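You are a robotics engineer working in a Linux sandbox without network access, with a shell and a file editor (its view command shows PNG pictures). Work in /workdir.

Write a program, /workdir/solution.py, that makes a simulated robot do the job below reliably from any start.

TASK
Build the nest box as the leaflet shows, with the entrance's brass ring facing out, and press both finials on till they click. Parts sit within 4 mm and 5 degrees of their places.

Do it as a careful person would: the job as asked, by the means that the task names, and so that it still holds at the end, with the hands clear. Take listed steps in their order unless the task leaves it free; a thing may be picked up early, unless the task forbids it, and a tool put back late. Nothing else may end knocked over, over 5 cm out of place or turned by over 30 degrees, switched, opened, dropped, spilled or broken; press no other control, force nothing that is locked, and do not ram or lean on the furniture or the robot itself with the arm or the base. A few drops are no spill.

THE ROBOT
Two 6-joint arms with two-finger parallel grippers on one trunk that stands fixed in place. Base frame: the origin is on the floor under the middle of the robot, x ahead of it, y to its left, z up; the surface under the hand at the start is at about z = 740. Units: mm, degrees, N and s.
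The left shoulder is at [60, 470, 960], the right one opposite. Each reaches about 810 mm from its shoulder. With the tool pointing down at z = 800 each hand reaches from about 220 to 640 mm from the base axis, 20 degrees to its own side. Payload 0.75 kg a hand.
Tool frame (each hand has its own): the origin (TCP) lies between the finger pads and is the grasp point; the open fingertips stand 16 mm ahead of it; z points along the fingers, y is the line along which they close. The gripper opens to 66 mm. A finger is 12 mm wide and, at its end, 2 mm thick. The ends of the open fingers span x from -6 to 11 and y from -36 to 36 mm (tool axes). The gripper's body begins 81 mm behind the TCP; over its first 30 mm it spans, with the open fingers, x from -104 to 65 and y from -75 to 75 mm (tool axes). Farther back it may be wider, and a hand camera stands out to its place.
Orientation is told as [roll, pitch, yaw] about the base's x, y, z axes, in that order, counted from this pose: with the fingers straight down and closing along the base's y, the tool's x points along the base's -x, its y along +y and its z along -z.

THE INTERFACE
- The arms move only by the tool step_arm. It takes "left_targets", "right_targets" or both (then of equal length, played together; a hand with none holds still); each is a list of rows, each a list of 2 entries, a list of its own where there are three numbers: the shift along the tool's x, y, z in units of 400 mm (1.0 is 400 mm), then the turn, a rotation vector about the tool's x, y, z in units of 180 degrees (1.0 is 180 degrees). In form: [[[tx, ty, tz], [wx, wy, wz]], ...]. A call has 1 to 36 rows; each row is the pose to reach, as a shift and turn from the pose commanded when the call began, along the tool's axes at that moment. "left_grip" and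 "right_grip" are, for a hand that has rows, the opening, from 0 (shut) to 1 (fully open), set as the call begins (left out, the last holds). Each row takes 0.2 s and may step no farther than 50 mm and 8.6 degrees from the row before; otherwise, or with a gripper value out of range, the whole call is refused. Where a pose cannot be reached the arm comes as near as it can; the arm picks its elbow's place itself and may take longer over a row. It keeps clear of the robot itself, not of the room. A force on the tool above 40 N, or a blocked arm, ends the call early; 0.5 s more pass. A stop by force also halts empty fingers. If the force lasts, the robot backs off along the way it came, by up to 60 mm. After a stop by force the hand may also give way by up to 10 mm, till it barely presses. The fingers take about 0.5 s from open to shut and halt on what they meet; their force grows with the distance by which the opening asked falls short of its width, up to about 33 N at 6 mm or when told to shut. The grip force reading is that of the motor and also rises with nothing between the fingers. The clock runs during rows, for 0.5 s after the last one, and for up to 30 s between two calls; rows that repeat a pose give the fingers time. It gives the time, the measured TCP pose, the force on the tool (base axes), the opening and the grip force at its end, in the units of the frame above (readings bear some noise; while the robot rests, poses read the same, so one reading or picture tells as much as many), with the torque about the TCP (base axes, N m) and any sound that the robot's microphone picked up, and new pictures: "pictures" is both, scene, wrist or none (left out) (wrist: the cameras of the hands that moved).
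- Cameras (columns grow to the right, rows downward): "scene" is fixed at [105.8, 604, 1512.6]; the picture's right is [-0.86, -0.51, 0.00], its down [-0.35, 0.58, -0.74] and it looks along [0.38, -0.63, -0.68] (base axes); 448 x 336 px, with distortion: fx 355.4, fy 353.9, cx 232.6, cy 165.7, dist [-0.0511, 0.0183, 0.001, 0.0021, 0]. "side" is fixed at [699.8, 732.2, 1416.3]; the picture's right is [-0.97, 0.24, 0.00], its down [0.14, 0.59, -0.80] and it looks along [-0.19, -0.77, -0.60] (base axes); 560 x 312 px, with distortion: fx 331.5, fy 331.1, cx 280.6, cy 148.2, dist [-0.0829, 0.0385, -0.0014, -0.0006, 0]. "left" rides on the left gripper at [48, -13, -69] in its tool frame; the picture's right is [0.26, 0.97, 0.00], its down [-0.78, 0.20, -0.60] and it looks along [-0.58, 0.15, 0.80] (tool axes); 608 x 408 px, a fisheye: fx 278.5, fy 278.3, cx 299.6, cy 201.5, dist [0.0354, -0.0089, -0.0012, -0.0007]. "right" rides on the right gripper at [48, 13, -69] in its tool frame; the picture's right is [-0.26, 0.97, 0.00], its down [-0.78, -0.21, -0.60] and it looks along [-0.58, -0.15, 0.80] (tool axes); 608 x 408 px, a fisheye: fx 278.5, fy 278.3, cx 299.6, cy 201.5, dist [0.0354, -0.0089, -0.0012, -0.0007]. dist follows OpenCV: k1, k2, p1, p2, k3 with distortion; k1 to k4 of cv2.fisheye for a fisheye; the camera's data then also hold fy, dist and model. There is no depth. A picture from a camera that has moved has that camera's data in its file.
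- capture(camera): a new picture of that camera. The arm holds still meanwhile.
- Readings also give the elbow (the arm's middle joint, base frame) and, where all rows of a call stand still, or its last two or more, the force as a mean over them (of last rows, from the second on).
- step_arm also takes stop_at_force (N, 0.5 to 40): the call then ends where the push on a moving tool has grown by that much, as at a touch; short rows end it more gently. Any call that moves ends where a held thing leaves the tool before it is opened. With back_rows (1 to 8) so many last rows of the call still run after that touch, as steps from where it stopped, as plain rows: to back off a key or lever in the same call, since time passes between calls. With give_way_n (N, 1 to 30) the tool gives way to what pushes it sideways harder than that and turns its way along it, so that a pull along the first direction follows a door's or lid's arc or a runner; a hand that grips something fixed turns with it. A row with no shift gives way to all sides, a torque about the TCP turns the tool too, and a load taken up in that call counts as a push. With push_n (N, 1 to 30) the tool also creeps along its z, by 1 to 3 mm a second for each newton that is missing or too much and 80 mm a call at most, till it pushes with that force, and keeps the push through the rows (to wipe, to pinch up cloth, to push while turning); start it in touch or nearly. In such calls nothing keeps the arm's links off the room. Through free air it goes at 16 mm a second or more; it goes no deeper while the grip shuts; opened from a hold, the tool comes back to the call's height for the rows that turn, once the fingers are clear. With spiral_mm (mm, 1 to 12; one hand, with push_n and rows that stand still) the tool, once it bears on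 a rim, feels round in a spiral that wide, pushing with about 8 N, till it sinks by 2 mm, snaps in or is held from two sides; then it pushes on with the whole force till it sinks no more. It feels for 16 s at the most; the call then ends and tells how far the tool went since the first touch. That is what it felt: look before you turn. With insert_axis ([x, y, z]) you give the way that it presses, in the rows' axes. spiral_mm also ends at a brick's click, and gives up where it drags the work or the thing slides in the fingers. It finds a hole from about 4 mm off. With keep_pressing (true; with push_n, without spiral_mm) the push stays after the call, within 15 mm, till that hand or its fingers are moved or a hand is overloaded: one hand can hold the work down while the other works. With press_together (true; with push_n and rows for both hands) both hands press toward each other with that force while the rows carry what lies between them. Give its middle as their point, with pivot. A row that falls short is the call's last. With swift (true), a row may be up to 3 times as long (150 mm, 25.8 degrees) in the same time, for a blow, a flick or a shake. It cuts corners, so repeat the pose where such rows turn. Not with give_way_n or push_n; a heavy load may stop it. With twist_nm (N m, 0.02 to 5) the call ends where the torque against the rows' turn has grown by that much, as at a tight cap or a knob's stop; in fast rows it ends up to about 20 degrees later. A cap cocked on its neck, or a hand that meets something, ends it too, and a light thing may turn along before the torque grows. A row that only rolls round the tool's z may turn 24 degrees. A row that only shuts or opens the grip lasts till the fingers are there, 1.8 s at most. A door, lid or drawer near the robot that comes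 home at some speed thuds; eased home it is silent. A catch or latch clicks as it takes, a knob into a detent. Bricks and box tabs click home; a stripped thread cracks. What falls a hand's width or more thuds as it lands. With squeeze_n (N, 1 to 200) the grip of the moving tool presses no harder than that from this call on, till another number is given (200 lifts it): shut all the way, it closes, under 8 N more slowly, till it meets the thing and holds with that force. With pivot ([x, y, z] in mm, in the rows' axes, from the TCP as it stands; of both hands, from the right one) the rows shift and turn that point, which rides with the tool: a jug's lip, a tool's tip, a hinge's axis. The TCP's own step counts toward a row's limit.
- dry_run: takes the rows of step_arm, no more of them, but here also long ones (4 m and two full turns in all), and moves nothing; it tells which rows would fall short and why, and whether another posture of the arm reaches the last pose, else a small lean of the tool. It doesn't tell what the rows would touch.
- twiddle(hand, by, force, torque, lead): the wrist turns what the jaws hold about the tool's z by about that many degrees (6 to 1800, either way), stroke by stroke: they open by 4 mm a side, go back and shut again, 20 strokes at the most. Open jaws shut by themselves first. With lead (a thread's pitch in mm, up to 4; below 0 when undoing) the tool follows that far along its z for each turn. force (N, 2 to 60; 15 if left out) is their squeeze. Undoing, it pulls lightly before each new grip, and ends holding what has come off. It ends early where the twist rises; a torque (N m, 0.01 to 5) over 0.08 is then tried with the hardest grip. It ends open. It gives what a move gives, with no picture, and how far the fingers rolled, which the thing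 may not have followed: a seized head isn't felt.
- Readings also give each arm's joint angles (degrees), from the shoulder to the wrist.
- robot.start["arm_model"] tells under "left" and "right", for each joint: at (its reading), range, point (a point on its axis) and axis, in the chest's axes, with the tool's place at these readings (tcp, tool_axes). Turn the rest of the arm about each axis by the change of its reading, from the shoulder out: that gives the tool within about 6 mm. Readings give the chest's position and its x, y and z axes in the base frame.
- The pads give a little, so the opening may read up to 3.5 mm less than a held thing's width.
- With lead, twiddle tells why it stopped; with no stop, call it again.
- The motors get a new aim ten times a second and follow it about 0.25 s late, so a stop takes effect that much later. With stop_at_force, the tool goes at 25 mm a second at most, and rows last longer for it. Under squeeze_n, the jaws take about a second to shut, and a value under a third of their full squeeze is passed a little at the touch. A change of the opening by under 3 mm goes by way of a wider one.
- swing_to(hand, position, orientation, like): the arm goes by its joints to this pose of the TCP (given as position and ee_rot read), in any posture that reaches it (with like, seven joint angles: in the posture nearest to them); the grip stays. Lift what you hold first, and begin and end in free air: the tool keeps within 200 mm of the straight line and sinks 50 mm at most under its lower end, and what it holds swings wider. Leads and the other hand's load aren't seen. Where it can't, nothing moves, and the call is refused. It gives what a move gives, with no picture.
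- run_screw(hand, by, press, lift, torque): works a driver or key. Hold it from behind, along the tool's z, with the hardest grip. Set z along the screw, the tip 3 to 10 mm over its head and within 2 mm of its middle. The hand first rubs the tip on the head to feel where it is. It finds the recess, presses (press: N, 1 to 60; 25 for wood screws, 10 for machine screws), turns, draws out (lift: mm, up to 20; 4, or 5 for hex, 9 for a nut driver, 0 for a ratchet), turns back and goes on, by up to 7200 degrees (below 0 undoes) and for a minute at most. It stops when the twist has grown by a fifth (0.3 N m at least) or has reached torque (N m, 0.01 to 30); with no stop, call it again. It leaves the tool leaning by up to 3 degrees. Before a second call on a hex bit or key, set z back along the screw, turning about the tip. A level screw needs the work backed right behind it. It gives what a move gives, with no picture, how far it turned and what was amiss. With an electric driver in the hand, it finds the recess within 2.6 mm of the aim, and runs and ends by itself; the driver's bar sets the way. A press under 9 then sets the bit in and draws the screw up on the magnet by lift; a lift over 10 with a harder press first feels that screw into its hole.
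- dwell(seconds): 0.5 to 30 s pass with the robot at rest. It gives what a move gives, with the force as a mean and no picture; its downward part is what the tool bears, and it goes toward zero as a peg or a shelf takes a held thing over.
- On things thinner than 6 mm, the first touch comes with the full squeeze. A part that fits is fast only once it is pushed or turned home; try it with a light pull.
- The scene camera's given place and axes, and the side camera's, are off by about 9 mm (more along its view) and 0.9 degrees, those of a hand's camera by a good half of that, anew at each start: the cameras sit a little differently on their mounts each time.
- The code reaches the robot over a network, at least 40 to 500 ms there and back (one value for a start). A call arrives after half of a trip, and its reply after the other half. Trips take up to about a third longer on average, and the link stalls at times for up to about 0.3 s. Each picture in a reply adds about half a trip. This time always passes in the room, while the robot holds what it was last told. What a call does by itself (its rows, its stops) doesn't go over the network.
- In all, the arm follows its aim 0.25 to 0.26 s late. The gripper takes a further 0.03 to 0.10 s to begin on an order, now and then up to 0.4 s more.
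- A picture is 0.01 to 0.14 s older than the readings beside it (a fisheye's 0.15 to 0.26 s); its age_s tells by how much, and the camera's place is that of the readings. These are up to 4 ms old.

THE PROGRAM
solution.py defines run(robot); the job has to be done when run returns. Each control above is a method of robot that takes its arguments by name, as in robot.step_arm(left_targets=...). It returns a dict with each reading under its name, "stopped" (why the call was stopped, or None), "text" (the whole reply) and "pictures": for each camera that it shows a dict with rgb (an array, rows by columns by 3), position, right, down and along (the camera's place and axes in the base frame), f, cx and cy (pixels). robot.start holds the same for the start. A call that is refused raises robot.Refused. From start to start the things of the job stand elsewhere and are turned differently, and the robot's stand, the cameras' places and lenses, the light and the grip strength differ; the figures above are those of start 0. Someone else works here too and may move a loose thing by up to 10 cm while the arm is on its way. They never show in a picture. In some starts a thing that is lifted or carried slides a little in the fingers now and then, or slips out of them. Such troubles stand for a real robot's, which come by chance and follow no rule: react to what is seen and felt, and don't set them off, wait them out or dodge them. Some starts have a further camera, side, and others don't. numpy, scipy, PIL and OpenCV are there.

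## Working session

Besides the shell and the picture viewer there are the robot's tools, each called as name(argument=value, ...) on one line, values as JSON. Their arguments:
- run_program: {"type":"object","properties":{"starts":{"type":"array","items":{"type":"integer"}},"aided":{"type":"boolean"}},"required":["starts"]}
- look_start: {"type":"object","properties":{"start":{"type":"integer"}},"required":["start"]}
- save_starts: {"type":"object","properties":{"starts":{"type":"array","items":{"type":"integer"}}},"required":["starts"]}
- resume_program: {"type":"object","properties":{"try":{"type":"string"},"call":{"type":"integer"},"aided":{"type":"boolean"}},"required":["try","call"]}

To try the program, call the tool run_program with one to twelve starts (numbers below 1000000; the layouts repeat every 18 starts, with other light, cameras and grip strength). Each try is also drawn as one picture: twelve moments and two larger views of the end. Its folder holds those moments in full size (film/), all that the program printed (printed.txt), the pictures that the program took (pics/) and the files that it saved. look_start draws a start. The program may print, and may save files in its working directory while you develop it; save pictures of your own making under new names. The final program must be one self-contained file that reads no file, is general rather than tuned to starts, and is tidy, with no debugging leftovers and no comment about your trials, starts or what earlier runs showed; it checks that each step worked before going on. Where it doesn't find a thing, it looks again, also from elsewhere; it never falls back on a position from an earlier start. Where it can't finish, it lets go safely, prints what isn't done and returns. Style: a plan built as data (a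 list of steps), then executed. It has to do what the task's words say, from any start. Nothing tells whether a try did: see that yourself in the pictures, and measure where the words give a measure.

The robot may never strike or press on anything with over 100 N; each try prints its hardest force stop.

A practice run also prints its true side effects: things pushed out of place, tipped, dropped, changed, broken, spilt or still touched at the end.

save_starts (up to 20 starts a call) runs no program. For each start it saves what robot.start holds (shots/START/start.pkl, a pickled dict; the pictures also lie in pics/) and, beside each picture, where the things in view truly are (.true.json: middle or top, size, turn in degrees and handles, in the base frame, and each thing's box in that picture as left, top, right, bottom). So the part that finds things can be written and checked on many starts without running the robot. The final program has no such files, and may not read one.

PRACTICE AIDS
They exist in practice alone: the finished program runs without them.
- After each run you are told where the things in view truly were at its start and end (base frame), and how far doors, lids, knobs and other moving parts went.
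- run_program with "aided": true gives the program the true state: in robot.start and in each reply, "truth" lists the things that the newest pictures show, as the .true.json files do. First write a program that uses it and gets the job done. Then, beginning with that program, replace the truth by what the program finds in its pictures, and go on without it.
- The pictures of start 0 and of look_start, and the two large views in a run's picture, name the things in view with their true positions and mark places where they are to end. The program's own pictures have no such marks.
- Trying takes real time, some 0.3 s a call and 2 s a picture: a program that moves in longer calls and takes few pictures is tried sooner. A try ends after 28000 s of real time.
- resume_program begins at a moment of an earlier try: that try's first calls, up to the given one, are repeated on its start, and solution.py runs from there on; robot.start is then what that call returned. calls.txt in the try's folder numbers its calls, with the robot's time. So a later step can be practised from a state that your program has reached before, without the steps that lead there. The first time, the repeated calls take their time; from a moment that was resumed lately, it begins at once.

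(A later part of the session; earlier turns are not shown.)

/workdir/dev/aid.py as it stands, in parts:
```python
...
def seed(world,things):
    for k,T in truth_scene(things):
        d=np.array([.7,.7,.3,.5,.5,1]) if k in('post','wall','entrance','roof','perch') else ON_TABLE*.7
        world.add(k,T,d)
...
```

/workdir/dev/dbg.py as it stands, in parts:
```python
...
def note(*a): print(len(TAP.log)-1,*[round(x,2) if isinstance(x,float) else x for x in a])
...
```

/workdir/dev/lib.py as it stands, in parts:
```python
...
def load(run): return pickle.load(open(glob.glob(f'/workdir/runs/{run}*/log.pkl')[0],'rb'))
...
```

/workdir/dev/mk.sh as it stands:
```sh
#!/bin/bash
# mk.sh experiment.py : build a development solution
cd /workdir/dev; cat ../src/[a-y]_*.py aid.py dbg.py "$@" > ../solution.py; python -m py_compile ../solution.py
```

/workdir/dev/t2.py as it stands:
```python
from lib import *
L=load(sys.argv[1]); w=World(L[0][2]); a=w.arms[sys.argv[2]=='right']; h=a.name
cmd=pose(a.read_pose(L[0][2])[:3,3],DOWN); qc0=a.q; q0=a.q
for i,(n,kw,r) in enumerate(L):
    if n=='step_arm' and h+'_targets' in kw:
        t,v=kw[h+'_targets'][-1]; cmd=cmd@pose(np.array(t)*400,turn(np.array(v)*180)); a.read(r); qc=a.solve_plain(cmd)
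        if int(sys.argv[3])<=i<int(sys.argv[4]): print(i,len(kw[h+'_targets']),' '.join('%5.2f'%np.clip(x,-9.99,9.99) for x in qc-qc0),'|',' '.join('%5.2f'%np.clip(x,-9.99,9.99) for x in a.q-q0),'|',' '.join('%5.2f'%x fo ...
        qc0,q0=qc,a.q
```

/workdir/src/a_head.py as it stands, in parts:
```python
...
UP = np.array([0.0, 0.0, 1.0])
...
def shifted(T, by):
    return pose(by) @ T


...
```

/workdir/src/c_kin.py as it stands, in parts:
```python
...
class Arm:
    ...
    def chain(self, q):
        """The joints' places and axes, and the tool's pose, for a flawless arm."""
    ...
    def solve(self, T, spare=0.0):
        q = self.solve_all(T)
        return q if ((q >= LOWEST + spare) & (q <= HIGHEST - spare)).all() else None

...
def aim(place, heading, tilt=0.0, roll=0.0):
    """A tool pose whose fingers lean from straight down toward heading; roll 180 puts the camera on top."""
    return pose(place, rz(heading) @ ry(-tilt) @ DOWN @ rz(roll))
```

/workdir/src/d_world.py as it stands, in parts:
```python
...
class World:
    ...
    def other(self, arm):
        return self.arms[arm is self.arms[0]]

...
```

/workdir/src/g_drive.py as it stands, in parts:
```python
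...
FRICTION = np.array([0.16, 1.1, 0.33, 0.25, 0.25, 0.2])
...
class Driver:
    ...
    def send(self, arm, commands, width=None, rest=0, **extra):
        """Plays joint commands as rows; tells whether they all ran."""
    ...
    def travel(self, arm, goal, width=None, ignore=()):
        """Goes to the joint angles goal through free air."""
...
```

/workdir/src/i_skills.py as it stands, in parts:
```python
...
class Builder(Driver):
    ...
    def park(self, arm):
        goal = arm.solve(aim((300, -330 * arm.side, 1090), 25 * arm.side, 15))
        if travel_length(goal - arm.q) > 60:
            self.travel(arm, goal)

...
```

run_program(starts=[15], aided=true)

```text
start 15: the program ran to its end; ended at 143 s after 135 calls; force stops 0; side effects: none; picture: runs/007_start15/film.png
truly, at the start (base frame, mm): mortised floor board middle [452.0, 37.0, 749.0], turned 178.0 degrees; grooved post middle [377.0, 215.0, 828.0], turned -90.0 degrees; grooved post middle [443.0, 215.0, 828.0], turned 90.0 degrees; grooved post middle [508.0, 215.0, 828.0], turned 0.0 degrees; grooved post middle [572.0, 215.0, 828.0], turned -90.0 degrees; entrance wall middle [460.0, 305.0, 817.0], turned 0.0 degrees; plain wall middle [460.0, 355.0, 817.0], turned 0.0 degrees; plain wall middle [460.0, 405.0, 817.0], turned 0.0 degrees; plain wall middle [460.0, 455.0, 817.0], turned 0.0 degrees; walnut perch middle [308.0, 53.0, 746.0], turned -101.0 degrees; pine gable middle [477.0, -158.0, 791.0], turned -84.0 degrees; pine gable middle [579.0, -58.0, 791.0], turned -86.0 degrees; teal roof board middle [490.0, -285.0, 803.0], turned -3.0 degrees; teal roof board middle [490.0, -335.0, 803.0], turned -3.0 degrees; white ridge bar middle [400.0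, -158.0, 751.0], turned -76.0 degrees; red finial middle [294.0, -40.0, 756.0], turned -112.0 degrees
truly, at the end (base frame, mm): mortised floor board middle [452.0, 37.0, 749.0], turned 178.0 degrees; grooved post middle [377.0, 215.0, 828.0], turned -90.0 degrees; grooved post middle [443.0, 215.0, 828.0], turned 90.0 degrees; grooved post middle [508.0, 215.0, 828.0], turned 0.0 degrees; grooved post middle [572.0, 215.0, 828.0], turned -90.0 degrees; entrance wall middle [460.0, 305.0, 817.0], turned 0.0 degrees; plain wall middle [460.0, 355.0, 817.0], turned 0.0 degrees; plain wall middle [460.0, 405.0, 817.0], turned 0.0 degrees; plain wall middle [460.0, 455.0, 817.0], turned 0.0 degrees; walnut perch middle [308.0, 53.0, 746.0], turned -101.0 degrees; pine gable middle [477.0, -158.0, 791.0], turned -84.0 degrees; pine gable middle [579.0, -58.0, 791.0], turned -86.0 degrees; teal roof board middle [490.0, -285.0, 803.0], turned -3.0 degrees; teal roof board middle [490.0, -335.0, 803.0], turned -3.0 degrees; white ridge bar middle [400.0, -158.0, 751.0], turned -76.0 degrees; red finial middle [294.0, -40.0, 756.0], turned -112.0 degrees
7 joint 1
23 joint 2
43 joint 4
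63 joint 3
79 joint 5
95 joint 0
111 rest
KEPT last call 135 time 143.3
real 157 cpu 1
```

```bash
cd /workdir/dev; python t2.py 007 left 0 200
```

```text
2 19  9.99  9.99 -9.99  4.21 -9.99 -9.99 |  9.99  9.99 -9.99  3.87 -9.99 -9.99 |  0.14  0.09 -0.13  0.34 -0.73 -0.23
3 5 -0.03  7.44 -2.08  0.20 -5.93 -0.02 |  0.18  7.50 -2.26  0.08 -5.46 -0.08 | -0.08  0.04  0.06  0.45 -1.19 -0.17
4 1  0.00  0.00  0.00  0.00  0.00  0.00 | -0.01  0.02 -0.06  0.02 -0.32 -0.01 | -0.07  0.02  0.12  0.44 -0.88 -0.16
5 3  0.00  0.00  0.00  0.00  0.00  0.00 |  0.02  0.01  0.00 -0.00 -0.01  0.02 | -0.08  0.01  0.12  0.44 -0.86 -0.18
6 5  0.00  0.00  0.00  0.00  0.00  0.00 |  0.02  0.03 -0.02 -0.00 -0.02  0.02 | -0.10 -0.02  0.13  0.44 -0.85 -0.20
7 7  0.00  0.00  0.00  0.00  0.00  0.00 |  0.02  0.03 -0.02 -0.00 -0.02  0.02 | -0.13 -0.05  0.15  0.44 -0.83 -0.22
8 1  0.00  0.26 -0.01  0.00  0.01  0.00 |  0.01 -0.05  0.32 -0.04 -0.55  0.00 | -0.13  0.25 -0.18  0.49 -0.27 -0.22
9 1  0.00  0.26 -0.01  0.00  0.01  0.00 | -0.02  0.34 -0.07  0.32  0.33 -0.03 | -0.11  0.17 -0.12  0.17 -0.59 -0.19
10 1  0.00  0.26 -0.01  0.00  0.01  0.00 |  0.03  0.13 -0.08 -0.06  0.03  0.05 | -0.15  0.30 -0.06  0.23 -0.62 -0.24
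11 1  0.00  0.26 -0.01  0.00  0.01  0.00 | -0.02 -0.00  0.07  0.06 -0.15 -0.04 | -0.13  0.55 -0.14  0.17 -0.46 -0.20
12 1  0.00  0.26 -0.01  0.00  0.01  0.00 |  0.00  0.74 -0.19 -0.07  0.39  0.08 | -0.13  0.07  0.04  0.24 -0.84 -0.28
13 1  0.00  0.26 -0.01  0.00  0.01  0.00 | -0.01  0.02 -0.01  0.00 -0.01 -0.01 | -0.12  0.31  0.04  0.24 -0.83 -0.27
14 1  0.00  0.26 -0.01  0.00  0.01  0.00 | -0.04  0.10  0.09  0.07 -0.27 -0.07 | -0.08  0.47 -0.06  0.17 -0.56 -0.20
15 1  0.00  0.26 -0.01  0.00  0.01  0.00 |  0.01  0.16  0.01  0.00 -0.17 -0.01 | -0.09  0.56 -0.08  0.16 -0.38 -0.19
16 1 -0.00 -0.26  0.01 -0.00 -0.01 -0.00 |  0.00  0.07  0.01 -0.06  0.00  0.01 | -0.09  0.24 -0.08  0.22 -0.39 -0.20
17 1 -0.00 -0.26  0.01 -0.00 -0.01 -0.00 |  0.01  0.02 -0.26  0.04  0.52  0.02 | -0.10 -0.03  0.19  0.18 -0.92 -0.22
18 1 -0.00 -0.26  0.01 -0.00 -0.01 -0.00 |  0.01 -0.03  0.04 -0.02 -0.15  0.02 | -0.11 -0.26  0.16  0.21 -0.78 -0.24
19 1 -0.00 -0.26  0.01 -0.00 -0.01 -0.00 | -0.02  0.05 -0.18  0.02  0.27 -0.02 | -0.09 -0.57  0.36  0.18 -1.05 -0.22
20 1 -0.00 -0.26  0.01 -0.00 -0.01 -0.00 |  0.01  0.05 -0.06 -0.18 -0.24 -0.03 | -0.10 -0.88  0.43  0.37 -0.81 -0.18
21 1 -0.00 -0.26  0.01 -0.00 -0.01 -0.00 |  0.01  0.00  0.09  0.11 -0.26  0.07 | -0.12 -1.14  0.36  0.25 -0.56 -0.26
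22 1 -0.00 -0.26  0.01 -0.00 -0.01 -0.00 | -0.02 -0.09  0.19  0.07 -0.17 -0.04 | -0.10 -1.30  0.19  0.19 -0.39 -0.22
23 1 -0.00 -0.26  0.01 -0.00 -0.01 -0.00 | -0.03 -0.00 -0.05 -0.04  0.28 -0.01 | -0.07 -1.56  0.25  0.23 -0.68 -0.20
24 1  0.00  0.00  0.15  0.00  0.00 -0.00 |  0.01 -0.02  0.03  0.06 -0.09 -0.01 | -0.08 -1.53  0.37  0.17 -0.59 -0.19
25 1  0.00  0.00  0.15  0.00  0.00 -0.00 | -0.01 -0.02  0.03  0.00 -0.01 -0.01 | -0.07 -1.51  0.48  0.16 -0.57 -0.18
26 1  0.00  0.00  0.15  0.00  0.00 -0.00 |  0.00  0.00  0.27 -0.03 -0.05 -0.01 | -0.07 -1.51  0.35  0.20 -0.52 -0.17
27 1  0.00  0.00  0.15  0.00  0.00 -0.00 |  0.02  0.04  0.13 -0.16  0.21  0.05 | -0.09 -1.55  0.37  0.36 -0.72 -0.23
28 1  0.00  0.00  0.15  0.00  0.00 -0.00 | -0.01 -0.02  0.02  0.00  0.00 -0.01 | -0.09 -1.52  0.49  0.36 -0.73 -0.22
29 1  0.00  0.00  0.15  0.00  0.00 -0.00 | -0.00 -0.02  0.07  0.09  0.01 -0.03 | -0.09 -1.51  0.57  0.27 -0.73 -0.20
30 1  0.00  0.00  0.15  0.00  0.00 -0.00 |  0.00 -0.05  0.53  0.02 -0.35  0.06 | -0.09 -1.45  0.19  0.25 -0.39 -0.26
31 1  0.00  0.00  0.15  0.00  0.00 -0.00 |  0.00 -0.07  0.12  0.06 -0.12 -0.02 | -0.09 -1.38  0.22  0.19 -0.26 -0.24
32 1  0.00  0.00  0.15  0.00  0.00 -0.00 | -0.01 -0.03  0.05 -0.14  0.01 -0.07 | -0.08 -1.34  0.31  0.32 -0.27 -0.17
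33 1  0.00  0.00  0.15  0.00  0.00 -0.00 | -0.02  0.09 -0.07  0.03  0.12 -0.03 | -0.06 -1.43  0.53  0.30 -0.39 -0.14
34 1 -0.00 -0.00 -0.15 -0.00 -0.00  0.00 |  0.03 -0.04  0.16 -0.06 -0.04  0.04 | -0.09 -1.39  0.22  0.36 -0.35 -0.18
35 1 -0.00 -0.00 -0.15 -0.00 -0.00  0.00 |  0.01 -0.03  0.01  0.08  0.08 -0.01 | -0.11 -1.37  0.07  0.28 -0.43 -0.18
36 1 -0.00 -0.00 -0.15 -0.00 -0.00  0.00 | -0.01 -0.05 -0.04  0.02  0.23 -0.01 | -0.09 -1.32 -0.04  0.25 -0.66 -0.16
37 1 -0.00 -0.00 -0.15 -0.00 -0.00  0.00 | -0.00 -0.03 -0.15 -0.03  0.04  0.02 | -0.09 -1.29 -0.03  0.28 -0.70 -0.18
38 1 -0.00 -0.00 -0.15 -0.00 -0.00  0.00 |  0.01  0.09 -0.36 -0.03  0.13  0.04 | -0.10 -1.38  0.18  0.31 -0.83 -0.22
39 1 -0.00 -0.00 -0.15 -0.00 -0.00  0.00 | -0.01 -0.01 -0.16 -0.03  0.04  0.01 | -0.09 -1.37  0.20  0.33 -0.87 -0.22
40 1 -0.00 -0.00 -0.15 -0.00 -0.00  0.00 |  0.04  0.03 -0.31 -0.05  0.00 -0.03 | -0.13 -1.40  0.36  0.38 -0.88 -0.19
41 1 -0.00 -0.00 -0.15 -0.00 -0.00  0.00 | -0.00  0.00 -0.46 -0.03  0.32  0.04 | -0.13 -1.41  0.68  0.41 -1.20 -0.23
42 1 -0.00 -0.00 -0.15 -0.00 -0.00  0.00 |  0.01 -0.09  0.15  0.08 -0.50 -0.02 | -0.13 -1.32  0.38  0.33 -0.70 -0.21
43 1 -0.00 -0.00 -0.15 -0.00 -0.00  0.00 |  0.00 -0.03  0.06  0.00 -0.02  0.00 | -0.14 -1.29  0.18  0.33 -0.68 -0.21
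44 1  0.00 -0.00  0.00 -0.00  0.15  0.00 |  0.00 -0.00 -0.01 -0.00  0.02  0.00 | -0.14 -1.28  0.19  0.33 -0.54 -0.21
45 1  0.00 -0.00  0.00 -0.00  0.15  0.00 |  0.00 -0.00 -0.01 -0.00  0.02  0.00 | -0.14 -1.28  0.20  0.33 -0.41 -0.21
46 1  0.00 -0.00  0.00 -0.00  0.15  0.00 |  0.00 -0.03  0.07  0.00 -0.04  0.00 | -0.14 -1.25  0.13  0.33 -0.22 -0.21
47 1  0.00 -0.00  0.00 -0.00  0.15  0.00 |  0.01 -0.01 -0.19 -0.06  0.78  0.04 | -0.15 -1.24  0.32  0.39 -0.85 -0.25
48 1  0.00 -0.00  0.00 -0.00  0.15  0.00 | -0.03 -0.05  0.06  0.12 -0.17 -0.06 | -0.12 -1.19  0.27  0.27 -0.53 -0.19
49 1  0.00 -0.00  0.00 -0.00  0.15  0.00 | -0.01  0.09 -0.18 -0.00  0.09 -0.00 | -0.11 -1.28  0.44  0.27 -0.47 -0.18
50 1  0.00 -0.00  0.00 -0.00  0.15  0.00 | -0.01  0.03  0.00  0.01  0.47 -0.01 | -0.10 -1.31  0.44  0.26 -0.79 -0.17
51 1  0.00 -0.00  0.00 -0.00  0.15  0.00 |  0.00 -0.01 -0.02 -0.00  0.03  0.00 | -0.10 -1.30  0.47  0.26 -0.67 -0.17
52 1  0.00 -0.00  0.00 -0.00  0.15  0.00 | -0.02 -0.07  0.11  0.06 -0.12 -0.04 | -0.08 -1.23  0.36  0.19 -0.41 -0.13
53 1  0.00 -0.00  0.00 -0.00  0.15  0.00 |  0.04 -0.04 -0.00 -0.08  0.48  0.06 | -0.11 -1.20  0.36  0.27 -0.73 -0.19
54 1  0.00  0.00 -0.00  0.00 -0.15 -0.00 |  0.00  0.06 -0.14  0.02  0.23  0.00 | -0.11 -1.25  0.51  0.25 -1.11 -0.20
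55 1 -0.00  0.00 -0.00  0.00 -0.15 -0.00 |  0.01 -0.01  0.02 -0.07 -0.43  0.03 | -0.13 -1.25  0.49  0.32 -0.83 -0.23
56 1 -0.00  0.00 -0.00  0.00 -0.15 -0.00 |  0.01  0.01 -0.05 -0.00  0.03  0.01 | -0.14 -1.26  0.54  0.32 -1.01 -0.23
57 1 -0.00  0.00 -0.00  0.00 -0.15 -0.00 | -0.03 -0.04  0.02  0.06 -0.06 -0.04 | -0.11 -1.22  0.51  0.26 -1.10 -0.19
58 1 -0.00  0.00 -0.00  0.00 -0.15 -0.00 |  0.04 -0.03  0.03 -0.16 -0.48  0.08 | -0.15 -1.19  0.49  0.42 -0.77 -0.28
59 1 -0.00  0.00 -0.00  0.00 -0.15 -0.00 | -0.01 -0.02  0.04  0.15 -0.04 -0.05 | -0.14 -1.17  0.45  0.27 -0.88 -0.22
60 1 -0.00  0.00 -0.00  0.00 -0.15 -0.00 | -0.01  0.01 -0.03  0.00  0.03 -0.01 | -0.13 -1.18  0.48  0.27 -1.06 -0.22
61 1  0.00  0.00 -0.00  0.00 -0.15 -0.00 | -0.01  0.05 -0.12  0.06 -0.01 -0.02 | -0.12 -1.23  0.60  0.21 -1.19 -0.19
62 1 -0.00  0.00 -0.00  0.00 -0.15 -0.00 | -0.01 -0.09  0.43 -0.01 -0.84  0.07 | -0.11 -1.14  0.17  0.22 -0.50 -0.26
63 1 -0.00  0.00 -0.00  0.00 -0.15 -0.00 | -0.00 -0.02  0.07  0.01 -0.04 -0.11 | -0.11 -1.12  0.10  0.21 -0.61 -0.15
64 1  0.00 -0.00  0.00  0.15  0.00 -0.00 | -0.00  0.03 -0.07  0.07  0.09  0.08 | -0.10 -1.15  0.17  0.29 -0.70 -0.24
65 1  0.00 -0.00 -0.00  0.15  0.00 -0.00 |  0.01  0.01 -0.05 -0.00  0.03  0.01 | -0.11 -1.16  0.21  0.44 -0.73 -0.25
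66 1  0.00  0.00 -0.00  0.15  0.00 -0.00 |  0.00 -0.00 -0.01 -0.00  0.02  0.00 | -0.11 -1.16  0.23  0.59 -0.75 -0.25
67 1  0.00 -0.00  0.00  0.15  0.00 -0.00 |  0.03 -0.03  0.08 -0.00 -0.05  0.02 | -0.14 -1.13  0.15  0.74 -0.70 -0.28
68 1  0.00  0.00 -0.00  0.15  0.00 -0.00 |  0.01 -0.00 -0.05  0.81 -0.00 -0.21 | -0.15 -1.12  0.20  0.09 -0.70 -0.07
69 1  0.00 -0.00  0.00  0.15  0.00 -0.00 |  0.03 -0.02 -0.00 -0.09 -0.04  0.05 | -0.18 -1.10  0.20  0.32 -0.66 -0.13
70 1  0.00 -0.00 -0.00  0.15  0.00 -0.00 | -0.01  0.01 -0.03  0.00  0.03 -0.01 | -0.17 -1.11  0.23  0.47 -0.69 -0.13
71 1  0.00  0.00 -0.00  0.15  0.00 -0.00 | -0.02 -0.07  0.09  0.06 -0.10 -0.04 | -0.15 -1.04  0.14  0.56 -0.58 -0.09
72 1 -0.00  0.00  0.00 -0.15 -0.00  0.00 |  0.00 -0.00 -0.01 -0.00  0.02  0.00 | -0.15 -1.04  0.15  0.41 -0.60 -0.08
73 1 -0.00 -0.00  0.00 -0.15 -0.00  0.00 | -0.00  0.03 -0.07 -0.00  0.04  0.00 | -0.15 -1.06  0.22  0.26 -0.64 -0.08
74 1 -0.00  0.00  0.00 -0.15 -0.00  0.00 |  0.00 -0.00 -0.01 -0.00  0.02  0.00 | -0.15 -1.06  0.23  0.11 -0.66 -0.08
75 1 -0.00 -0.00  0.00 -0.15 -0.00  0.00 | -0.04  0.06 -0.12 -0.14  0.08  0.01 | -0.11 -1.12  0.35  0.10 -0.74 -0.09
76 1 -0.00  0.00  0.00 -0.15 -0.00  0.00 |  0.02 -0.06  0.08 -0.09 -0.08  0.04 | -0.12 -1.07  0.27  0.04 -0.66 -0.12
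77 1 -0.00 -0.00  0.00 -0.15 -0.00  0.00 | -0.01  0.02 -0.04 -0.13  0.05 -0.07 | -0.12 -1.09  0.31  0.02 -0.71 -0.05
78 1 -0.00 -0.00  0.00 -0.15 -0.00  0.00 | -0.03 -0.07  0.11 -0.08 -0.09 -0.01 | -0.09 -1.01  0.20 -0.05 -0.62 -0.04
79 1 -0.00  0.00  0.00 -0.15 -0.00  0.00 | -0.00  0.00 -0.05 -0.15  0.07  0.04 | -0.09 -1.01  0.26 -0.05 -0.69 -0.08
80 1  0.00  0.00  0.00  0.00  0.00  0.15 |  0.00 -0.00 -0.01 -0.00  0.02  0.00 | -0.09 -1.01  0.27 -0.05 -0.71  0.07
81 1  0.00  0.00  0.00  0.00  0.00  0.15 |  0.04  0.01 -0.03 -0.27 -0.04  0.41 | -0.12 -1.02  0.30  0.21 -0.66 -0.19
82 1  0.00  0.00  0.00  0.00  0.00  0.15 | -0.01  0.01 -0.03  0.00  0.03 -0.01 | -0.11 -1.03  0.34  0.21 -0.69 -0.03
83 1  0.00  0.00  0.00  0.00  0.00  0.15 |  0.00 -0.03  0.07  0.00 -0.04  0.00 | -0.12 -1.00  0.27  0.21 -0.65  0.12
84 1  0.00  0.00  0.00  0.00  0.00  0.15 | -0.01 -0.01  0.05  0.00 -0.03 -0.01 | -0.11 -0.99  0.22  0.21 -0.62  0.28
85 1  0.00  0.00  0.00  0.00  0.00  0.15 | -0.04 -0.01  0.02 -0.19 -0.00  0.41 | -0.07 -0.98  0.21  0.40 -0.61  0.02
86 1  0.00  0.00  0.00  0.00  0.00  0.15 |  0.00 -0.00 -0.01 -0.00  0.02  0.00 | -0.07 -0.97  0.22  0.40 -0.63  0.17
87 1  0.00  0.00  0.00  0.00  0.00  0.15 |  0.02 -0.01  0.09  0.10 -0.26  0.19 | -0.09 -0.97  0.13  0.30 -0.37  0.13
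88 1  0.00  0.00  0.00  0.00  0.00 -0.15 | -0.01  0.03  0.23 -0.05 -0.18 -0.01 | -0.08 -0.99 -0.10  0.35 -0.20 -0.00
89 1  0.00  0.00  0.00  0.00  0.00 -0.15 |  0.00 -0.00 -0.01 -0.00  0.02  0.00 | -0.08 -0.99 -0.09  0.35 -0.21 -0.16
90 1  0.00  0.00  0.00  0.00  0.00 -0.15 | -0.01 -0.00 -0.05 -0.12  0.22  0.03 | -0.07 -0.99 -0.03  0.47 -0.43 -0.33
91 1  0.00  0.00  0.00  0.00  0.00 -0.15 |  0.03 -0.06  0.07  0.10 -0.07 -0.40 | -0.09 -0.93 -0.10  0.37 -0.36 -0.08
92 1  0.00  0.00  0.00  0.00  0.00 -0.15 |  0.00 -0.00 -0.01 -0.00  0.02  0.00 | -0.09 -0.93 -0.09  0.37 -0.38 -0.23
93 1  0.00  0.00  0.00  0.00  0.00 -0.15 |  0.01  0.01 -0.05 -0.00  0.03  0.01 | -0.10 -0.94 -0.04  0.37 -0.41 -0.39
94 1  0.00  0.00  0.00  0.00  0.00 -0.15 |  0.00 -0.00 -0.01 -0.00  0.02  0.00 | -0.10 -0.94 -0.03  0.37 -0.42 -0.54
95 1  0.00  0.00  0.00  0.00  0.00 -0.15 |  0.02 -0.02  0.06 -0.09  0.14 -0.26 | -0.12 -0.92 -0.09  0.46 -0.57 -0.43
96 1  0.08  0.00 -0.00 -0.00  0.00  0.00 |  0.00 -0.01 -0.04 -0.00  0.05  0.00 | -0.04 -0.91 -0.05  0.46 -0.62 -0.44
97 1  0.08  0.00 -0.00 -0.00  0.00  0.00 | -0.03 -0.02  0.01  0.24 -0.07 -0.39 |  0.07 -0.89 -0.06  0.22 -0.55 -0.04
98 1  0.08  0.00 -0.00 -0.00  0.00  0.00 |  0.00  0.00  0.00  0.00  0.00  0.00 |  0.15 -0.89 -0.06  0.21 -0.55 -0.04
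99 1  0.08  0.00 -0.00 -0.00  0.00  0.00 |  0.05 -0.01 -0.01 -0.02 -0.11 -0.04 |  0.18 -0.88 -0.05  0.23 -0.43  0.00
100 1  0.08  0.00 -0.00 -0.00  0.00  0.00 |  0.04 -0.00  0.00 -0.00 -0.00  0.04 |  0.22 -0.88 -0.05  0.23 -0.43 -0.04
101 1  0.08  0.00 -0.00 -0.00  0.00  0.00 |  0.05  0.05 -0.13  0.00  0.08 -0.04 |  0.25 -0.93  0.08  0.22 -0.51  0.00
102 1  0.08  0.00 -0.00 -0.00  0.00  0.00 |  0.22 -0.05  0.11 -0.02 -0.08  0.22 |  0.11 -0.88 -0.03  0.25 -0.44 -0.22
103 1  0.08  0.00 -0.00 -0.00  0.00  0.00 |  0.05 -0.02  0.04 -0.07 -0.07 -0.13 |  0.13 -0.86 -0.07  0.31 -0.37 -0.09
104 1 -0.08 -0.00  0.00  0.00 -0.00 -0.00 |  0.02  0.00 -0.02 -0.00  0.02  0.02 |  0.04 -0.86 -0.05  0.32 -0.39 -0.11
105 1 -0.08 -0.00  0.00  0.00 -0.00 -0.00 |  0.00  0.02 -0.07  0.01  0.06 -0.10 | -0.05 -0.87  0.02  0.31 -0.45 -0.02
106 1 -0.08 -0.00  0.00  0.00 -0.00 -0.00 |  0.01 -0.05 -0.32  0.01  0.50  0.03 | -0.13 -0.83  0.34  0.30 -0.95 -0.04
107 1 -0.08 -0.00  0.00  0.00 -0.00 -0.00 |  0.02 -0.01 -0.04 -0.09 -0.01  0.05 | -0.23 -0.82  0.37  0.39 -0.94 -0.09
108 1 -0.08 -0.00  0.00  0.00 -0.00 -0.00 | -0.00  0.03 -0.07 -0.00  0.04 -0.00 | -0.31 -0.84  0.44  0.39 -0.98 -0.09
109 1 -0.08 -0.00  0.00  0.00 -0.00 -0.00 | -0.15  0.06  0.19  0.11 -0.55 -0.10 | -0.24 -0.91  0.25  0.28 -0.43  0.00
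110 1 -0.08 -0.00  0.00  0.00 -0.00 -0.00 | -0.00 -0.02  0.07 -0.01 -0.06  0.10 | -0.32 -0.89  0.18  0.29 -0.37 -0.09
111 1 -0.08 -0.00  0.00  0.00 -0.00 -0.00 | -0.15 -0.10  0.17  0.03  0.08 -0.07 | -0.24 -0.79  0.01  0.26 -0.45 -0.03
112 1  0.00  0.62 -0.03  0.00  0.01  0.00 | -0.00  0.07 -0.06 -0.01 -0.01  0.10 | -0.24 -0.24  0.05  0.28 -0.42 -0.13
113 3  0.00  0.00  0.00  0.00  0.00  0.00 |  0.00 -0.03  0.06  0.05  0.25 -0.01 | -0.25 -0.21 -0.01  0.23 -0.67 -0.11
114 3  0.00  0.00  0.00  0.00  0.00  0.00 | -0.01  0.04 -0.09  0.00  0.05 -0.01 | -0.23 -0.25  0.08  0.23 -0.72 -0.11
115 3  0.00  0.00  0.00  0.00  0.00  0.00 | -0.01  0.01 -0.03  0.00  0.03 -0.01 | -0.22 -0.26  0.11  0.23 -0.75 -0.10
116 1  0.00  0.01  0.58  0.00  0.01 -0.00 | -0.01  0.06  0.03 -0.04  0.13 -0.00 | -0.22 -0.31  0.67  0.27 -0.87 -0.09
117 3  0.00  0.00  0.00  0.00  0.00  0.00 | -0.02 -0.04  0.15  0.00 -0.11 -0.03 | -0.20 -0.27  0.52  0.26 -0.77 -0.07
118 3  0.00  0.00  0.00  0.00  0.00  0.00 | -0.01  0.00  0.09  0.00 -0.10 -0.01 | -0.19 -0.27  0.43  0.26 -0.67 -0.05
119 3  0.00  0.00  0.00  0.00  0.00  0.00 |  0.01  0.06 -0.08 -0.06  0.10  0.02 | -0.20 -0.33  0.51  0.32 -0.77 -0.08
120 1  0.00 -0.00  0.00 -0.00  0.60  0.00 | -0.05 -0.04  0.31  0.05  0.01  0.02 | -0.15 -0.29  0.19  0.28 -0.18 -0.10
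121 3  0.00  0.00  0.00  0.00  0.00  0.00 | -0.02  0.02  0.00  0.02  0.12 -0.02 | -0.13 -0.31  0.19  0.25 -0.30 -0.07
122 3  0.00  0.00  0.00  0.00  0.00  0.00 | -0.01 -0.01  0.04  0.00 -0.03 -0.01 | -0.13 -0.29  0.15  0.25 -0.27 -0.06
123 3  0.00  0.00  0.00  0.00  0.00  0.00 |  0.03  0.05 -0.08 -0.06  0.11  0.05 | -0.16 -0.35  0.23  0.32 -0.38 -0.12
124 1  0.00  0.62 -0.03  0.00  0.01  0.00 | -0.04  0.05  0.15  0.09 -0.14 -0.07 | -0.12  0.22  0.04  0.22 -0.22 -0.04
125 3  0.00  0.00  0.00  0.00  0.00  0.00 |  0.01  0.05  0.01 -0.06  0.02  0.02 | -0.13  0.18  0.03  0.29 -0.25 -0.06
126 3  0.00  0.00  0.00  0.00  0.00  0.00 |  0.01 -0.05  0.13  0.00 -0.08  0.00 | -0.14  0.23 -0.10  0.28 -0.17 -0.06
127 3  0.00  0.00  0.00  0.00  0.00  0.00 | -0.04  0.04 -0.02  0.09  0.05 -0.06 | -0.10  0.20 -0.08  0.20 -0.22 -0.00
128 1  0.00  0.01  0.58  0.00  0.01 -0.00 |  0.01  0.09  0.01 -0.02  0.26  0.01 | -0.11  0.11  0.50  0.21 -0.47 -0.01
129 3  0.00  0.00  0.00  0.00  0.00  0.00 |  0.01 -0.03  0.15 -0.06 -0.04  0.02 | -0.12  0.15  0.35  0.27 -0.43 -0.03
130 3  0.00  0.00  0.00  0.00  0.00  0.00 | -0.04  0.02  0.07  0.09 -0.02 -0.06 | -0.08  0.13  0.28  0.18 -0.41  0.04
131 3  0.00  0.00  0.00  0.00  0.00  0.00 |  0.02  0.05 -0.06 -0.06  0.09  0.03 | -0.10  0.08  0.34  0.25 -0.50  0.00
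132 1  0.00 -0.00  0.00 -0.00  0.60  0.00 |  0.01 -0.05  0.17  0.01  0.39  0.01 | -0.11  0.13  0.17  0.24 -0.28 -0.01
133 3  0.00  0.00  0.00  0.00  0.00  0.00 |  0.02  0.05 -0.06 -0.06  0.09  0.03 | -0.13  0.08  0.23  0.30 -0.37 -0.04
134 3  0.00  0.00  0.00  0.00  0.00  0.00 | -0.01 -0.00  0.04 -0.01 -0.05  0.09 | -0.12  0.08  0.19  0.31 -0.32 -0.13
135 3  0.00  0.00  0.00  0.00  0.00  0.00 | -0.02  0.06 -0.08  0.08  0.08 -0.04 | -0.10  0.03  0.27  0.22 -0.40 -0.09
```

```bash
cd /workdir/dev; cat > e6.py <<'E'
def experiment(d):
    k=int(os.getcwd().split('start')[-1])
    w=d.world; L,R=w.arms
    seed(w,pickle.load(open('/workdir/dev/truths.pkl','rb'))[k%18])
    A,T=[(L,aim((360,3,980),-55,0)),(L,aim((430,100,980),-45,0,90)),(R,aim((400,0,1000),50,20)),(R,aim((380,-50,1000),30,35,160)),(L,aim((400,50,990),-20,24,0)),(R,aim((300,-150,990),50,0))][k%6]
    d.park(w.other(A)); q=A.solve(T); d.travel(A,q)
    dq=A.solve(shifted(T,-UP))-q; note('q',q,dq*10)
    side=np.sign(dq)*[.5,0,0,1.2,0,1.2]
    out=[]
    for name,back,n in (('ax1',dq*16,1),('ax4',dq*16,4),('sd1',dq*16+side,1),('sd3',dq*16+side,3),('sd7',dq*16+side,7),('big',dq*30+2*side,4)):
        res=[]
        for i in range(7):
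            c=q+np.sign(dq)*FRICTION
            b=q-back-np.sign(dq)*FRICTION
            d.send(A,[b,b]+list(np.linspace(q-back+np.sign(dq)*FRICTION,c,n+1)[1:]))
            r=[A.q.copy()]
            d.send(A,[c+dq*4]); r.append(A.q.copy())
            res.append(r)
        res=np.array(res); tip=np.array([[A.chain(x)[2][:3,3]+A.chain(x)[2][:3,:3]@T[:3,:3].T@[0,0,-120] for x in r] for r in res])
        np.set_printoptions(precision=2)
        print(name,'sd',tip[:,0].std(0),'step',(tip[:,1]-tip[:,0]).mean(0),'sd',(tip[:,1]-tip[:,0]).std(0),'q',res[:,0].std(0))
E
./mk.sh e6.py
```

```text
(no output)
```

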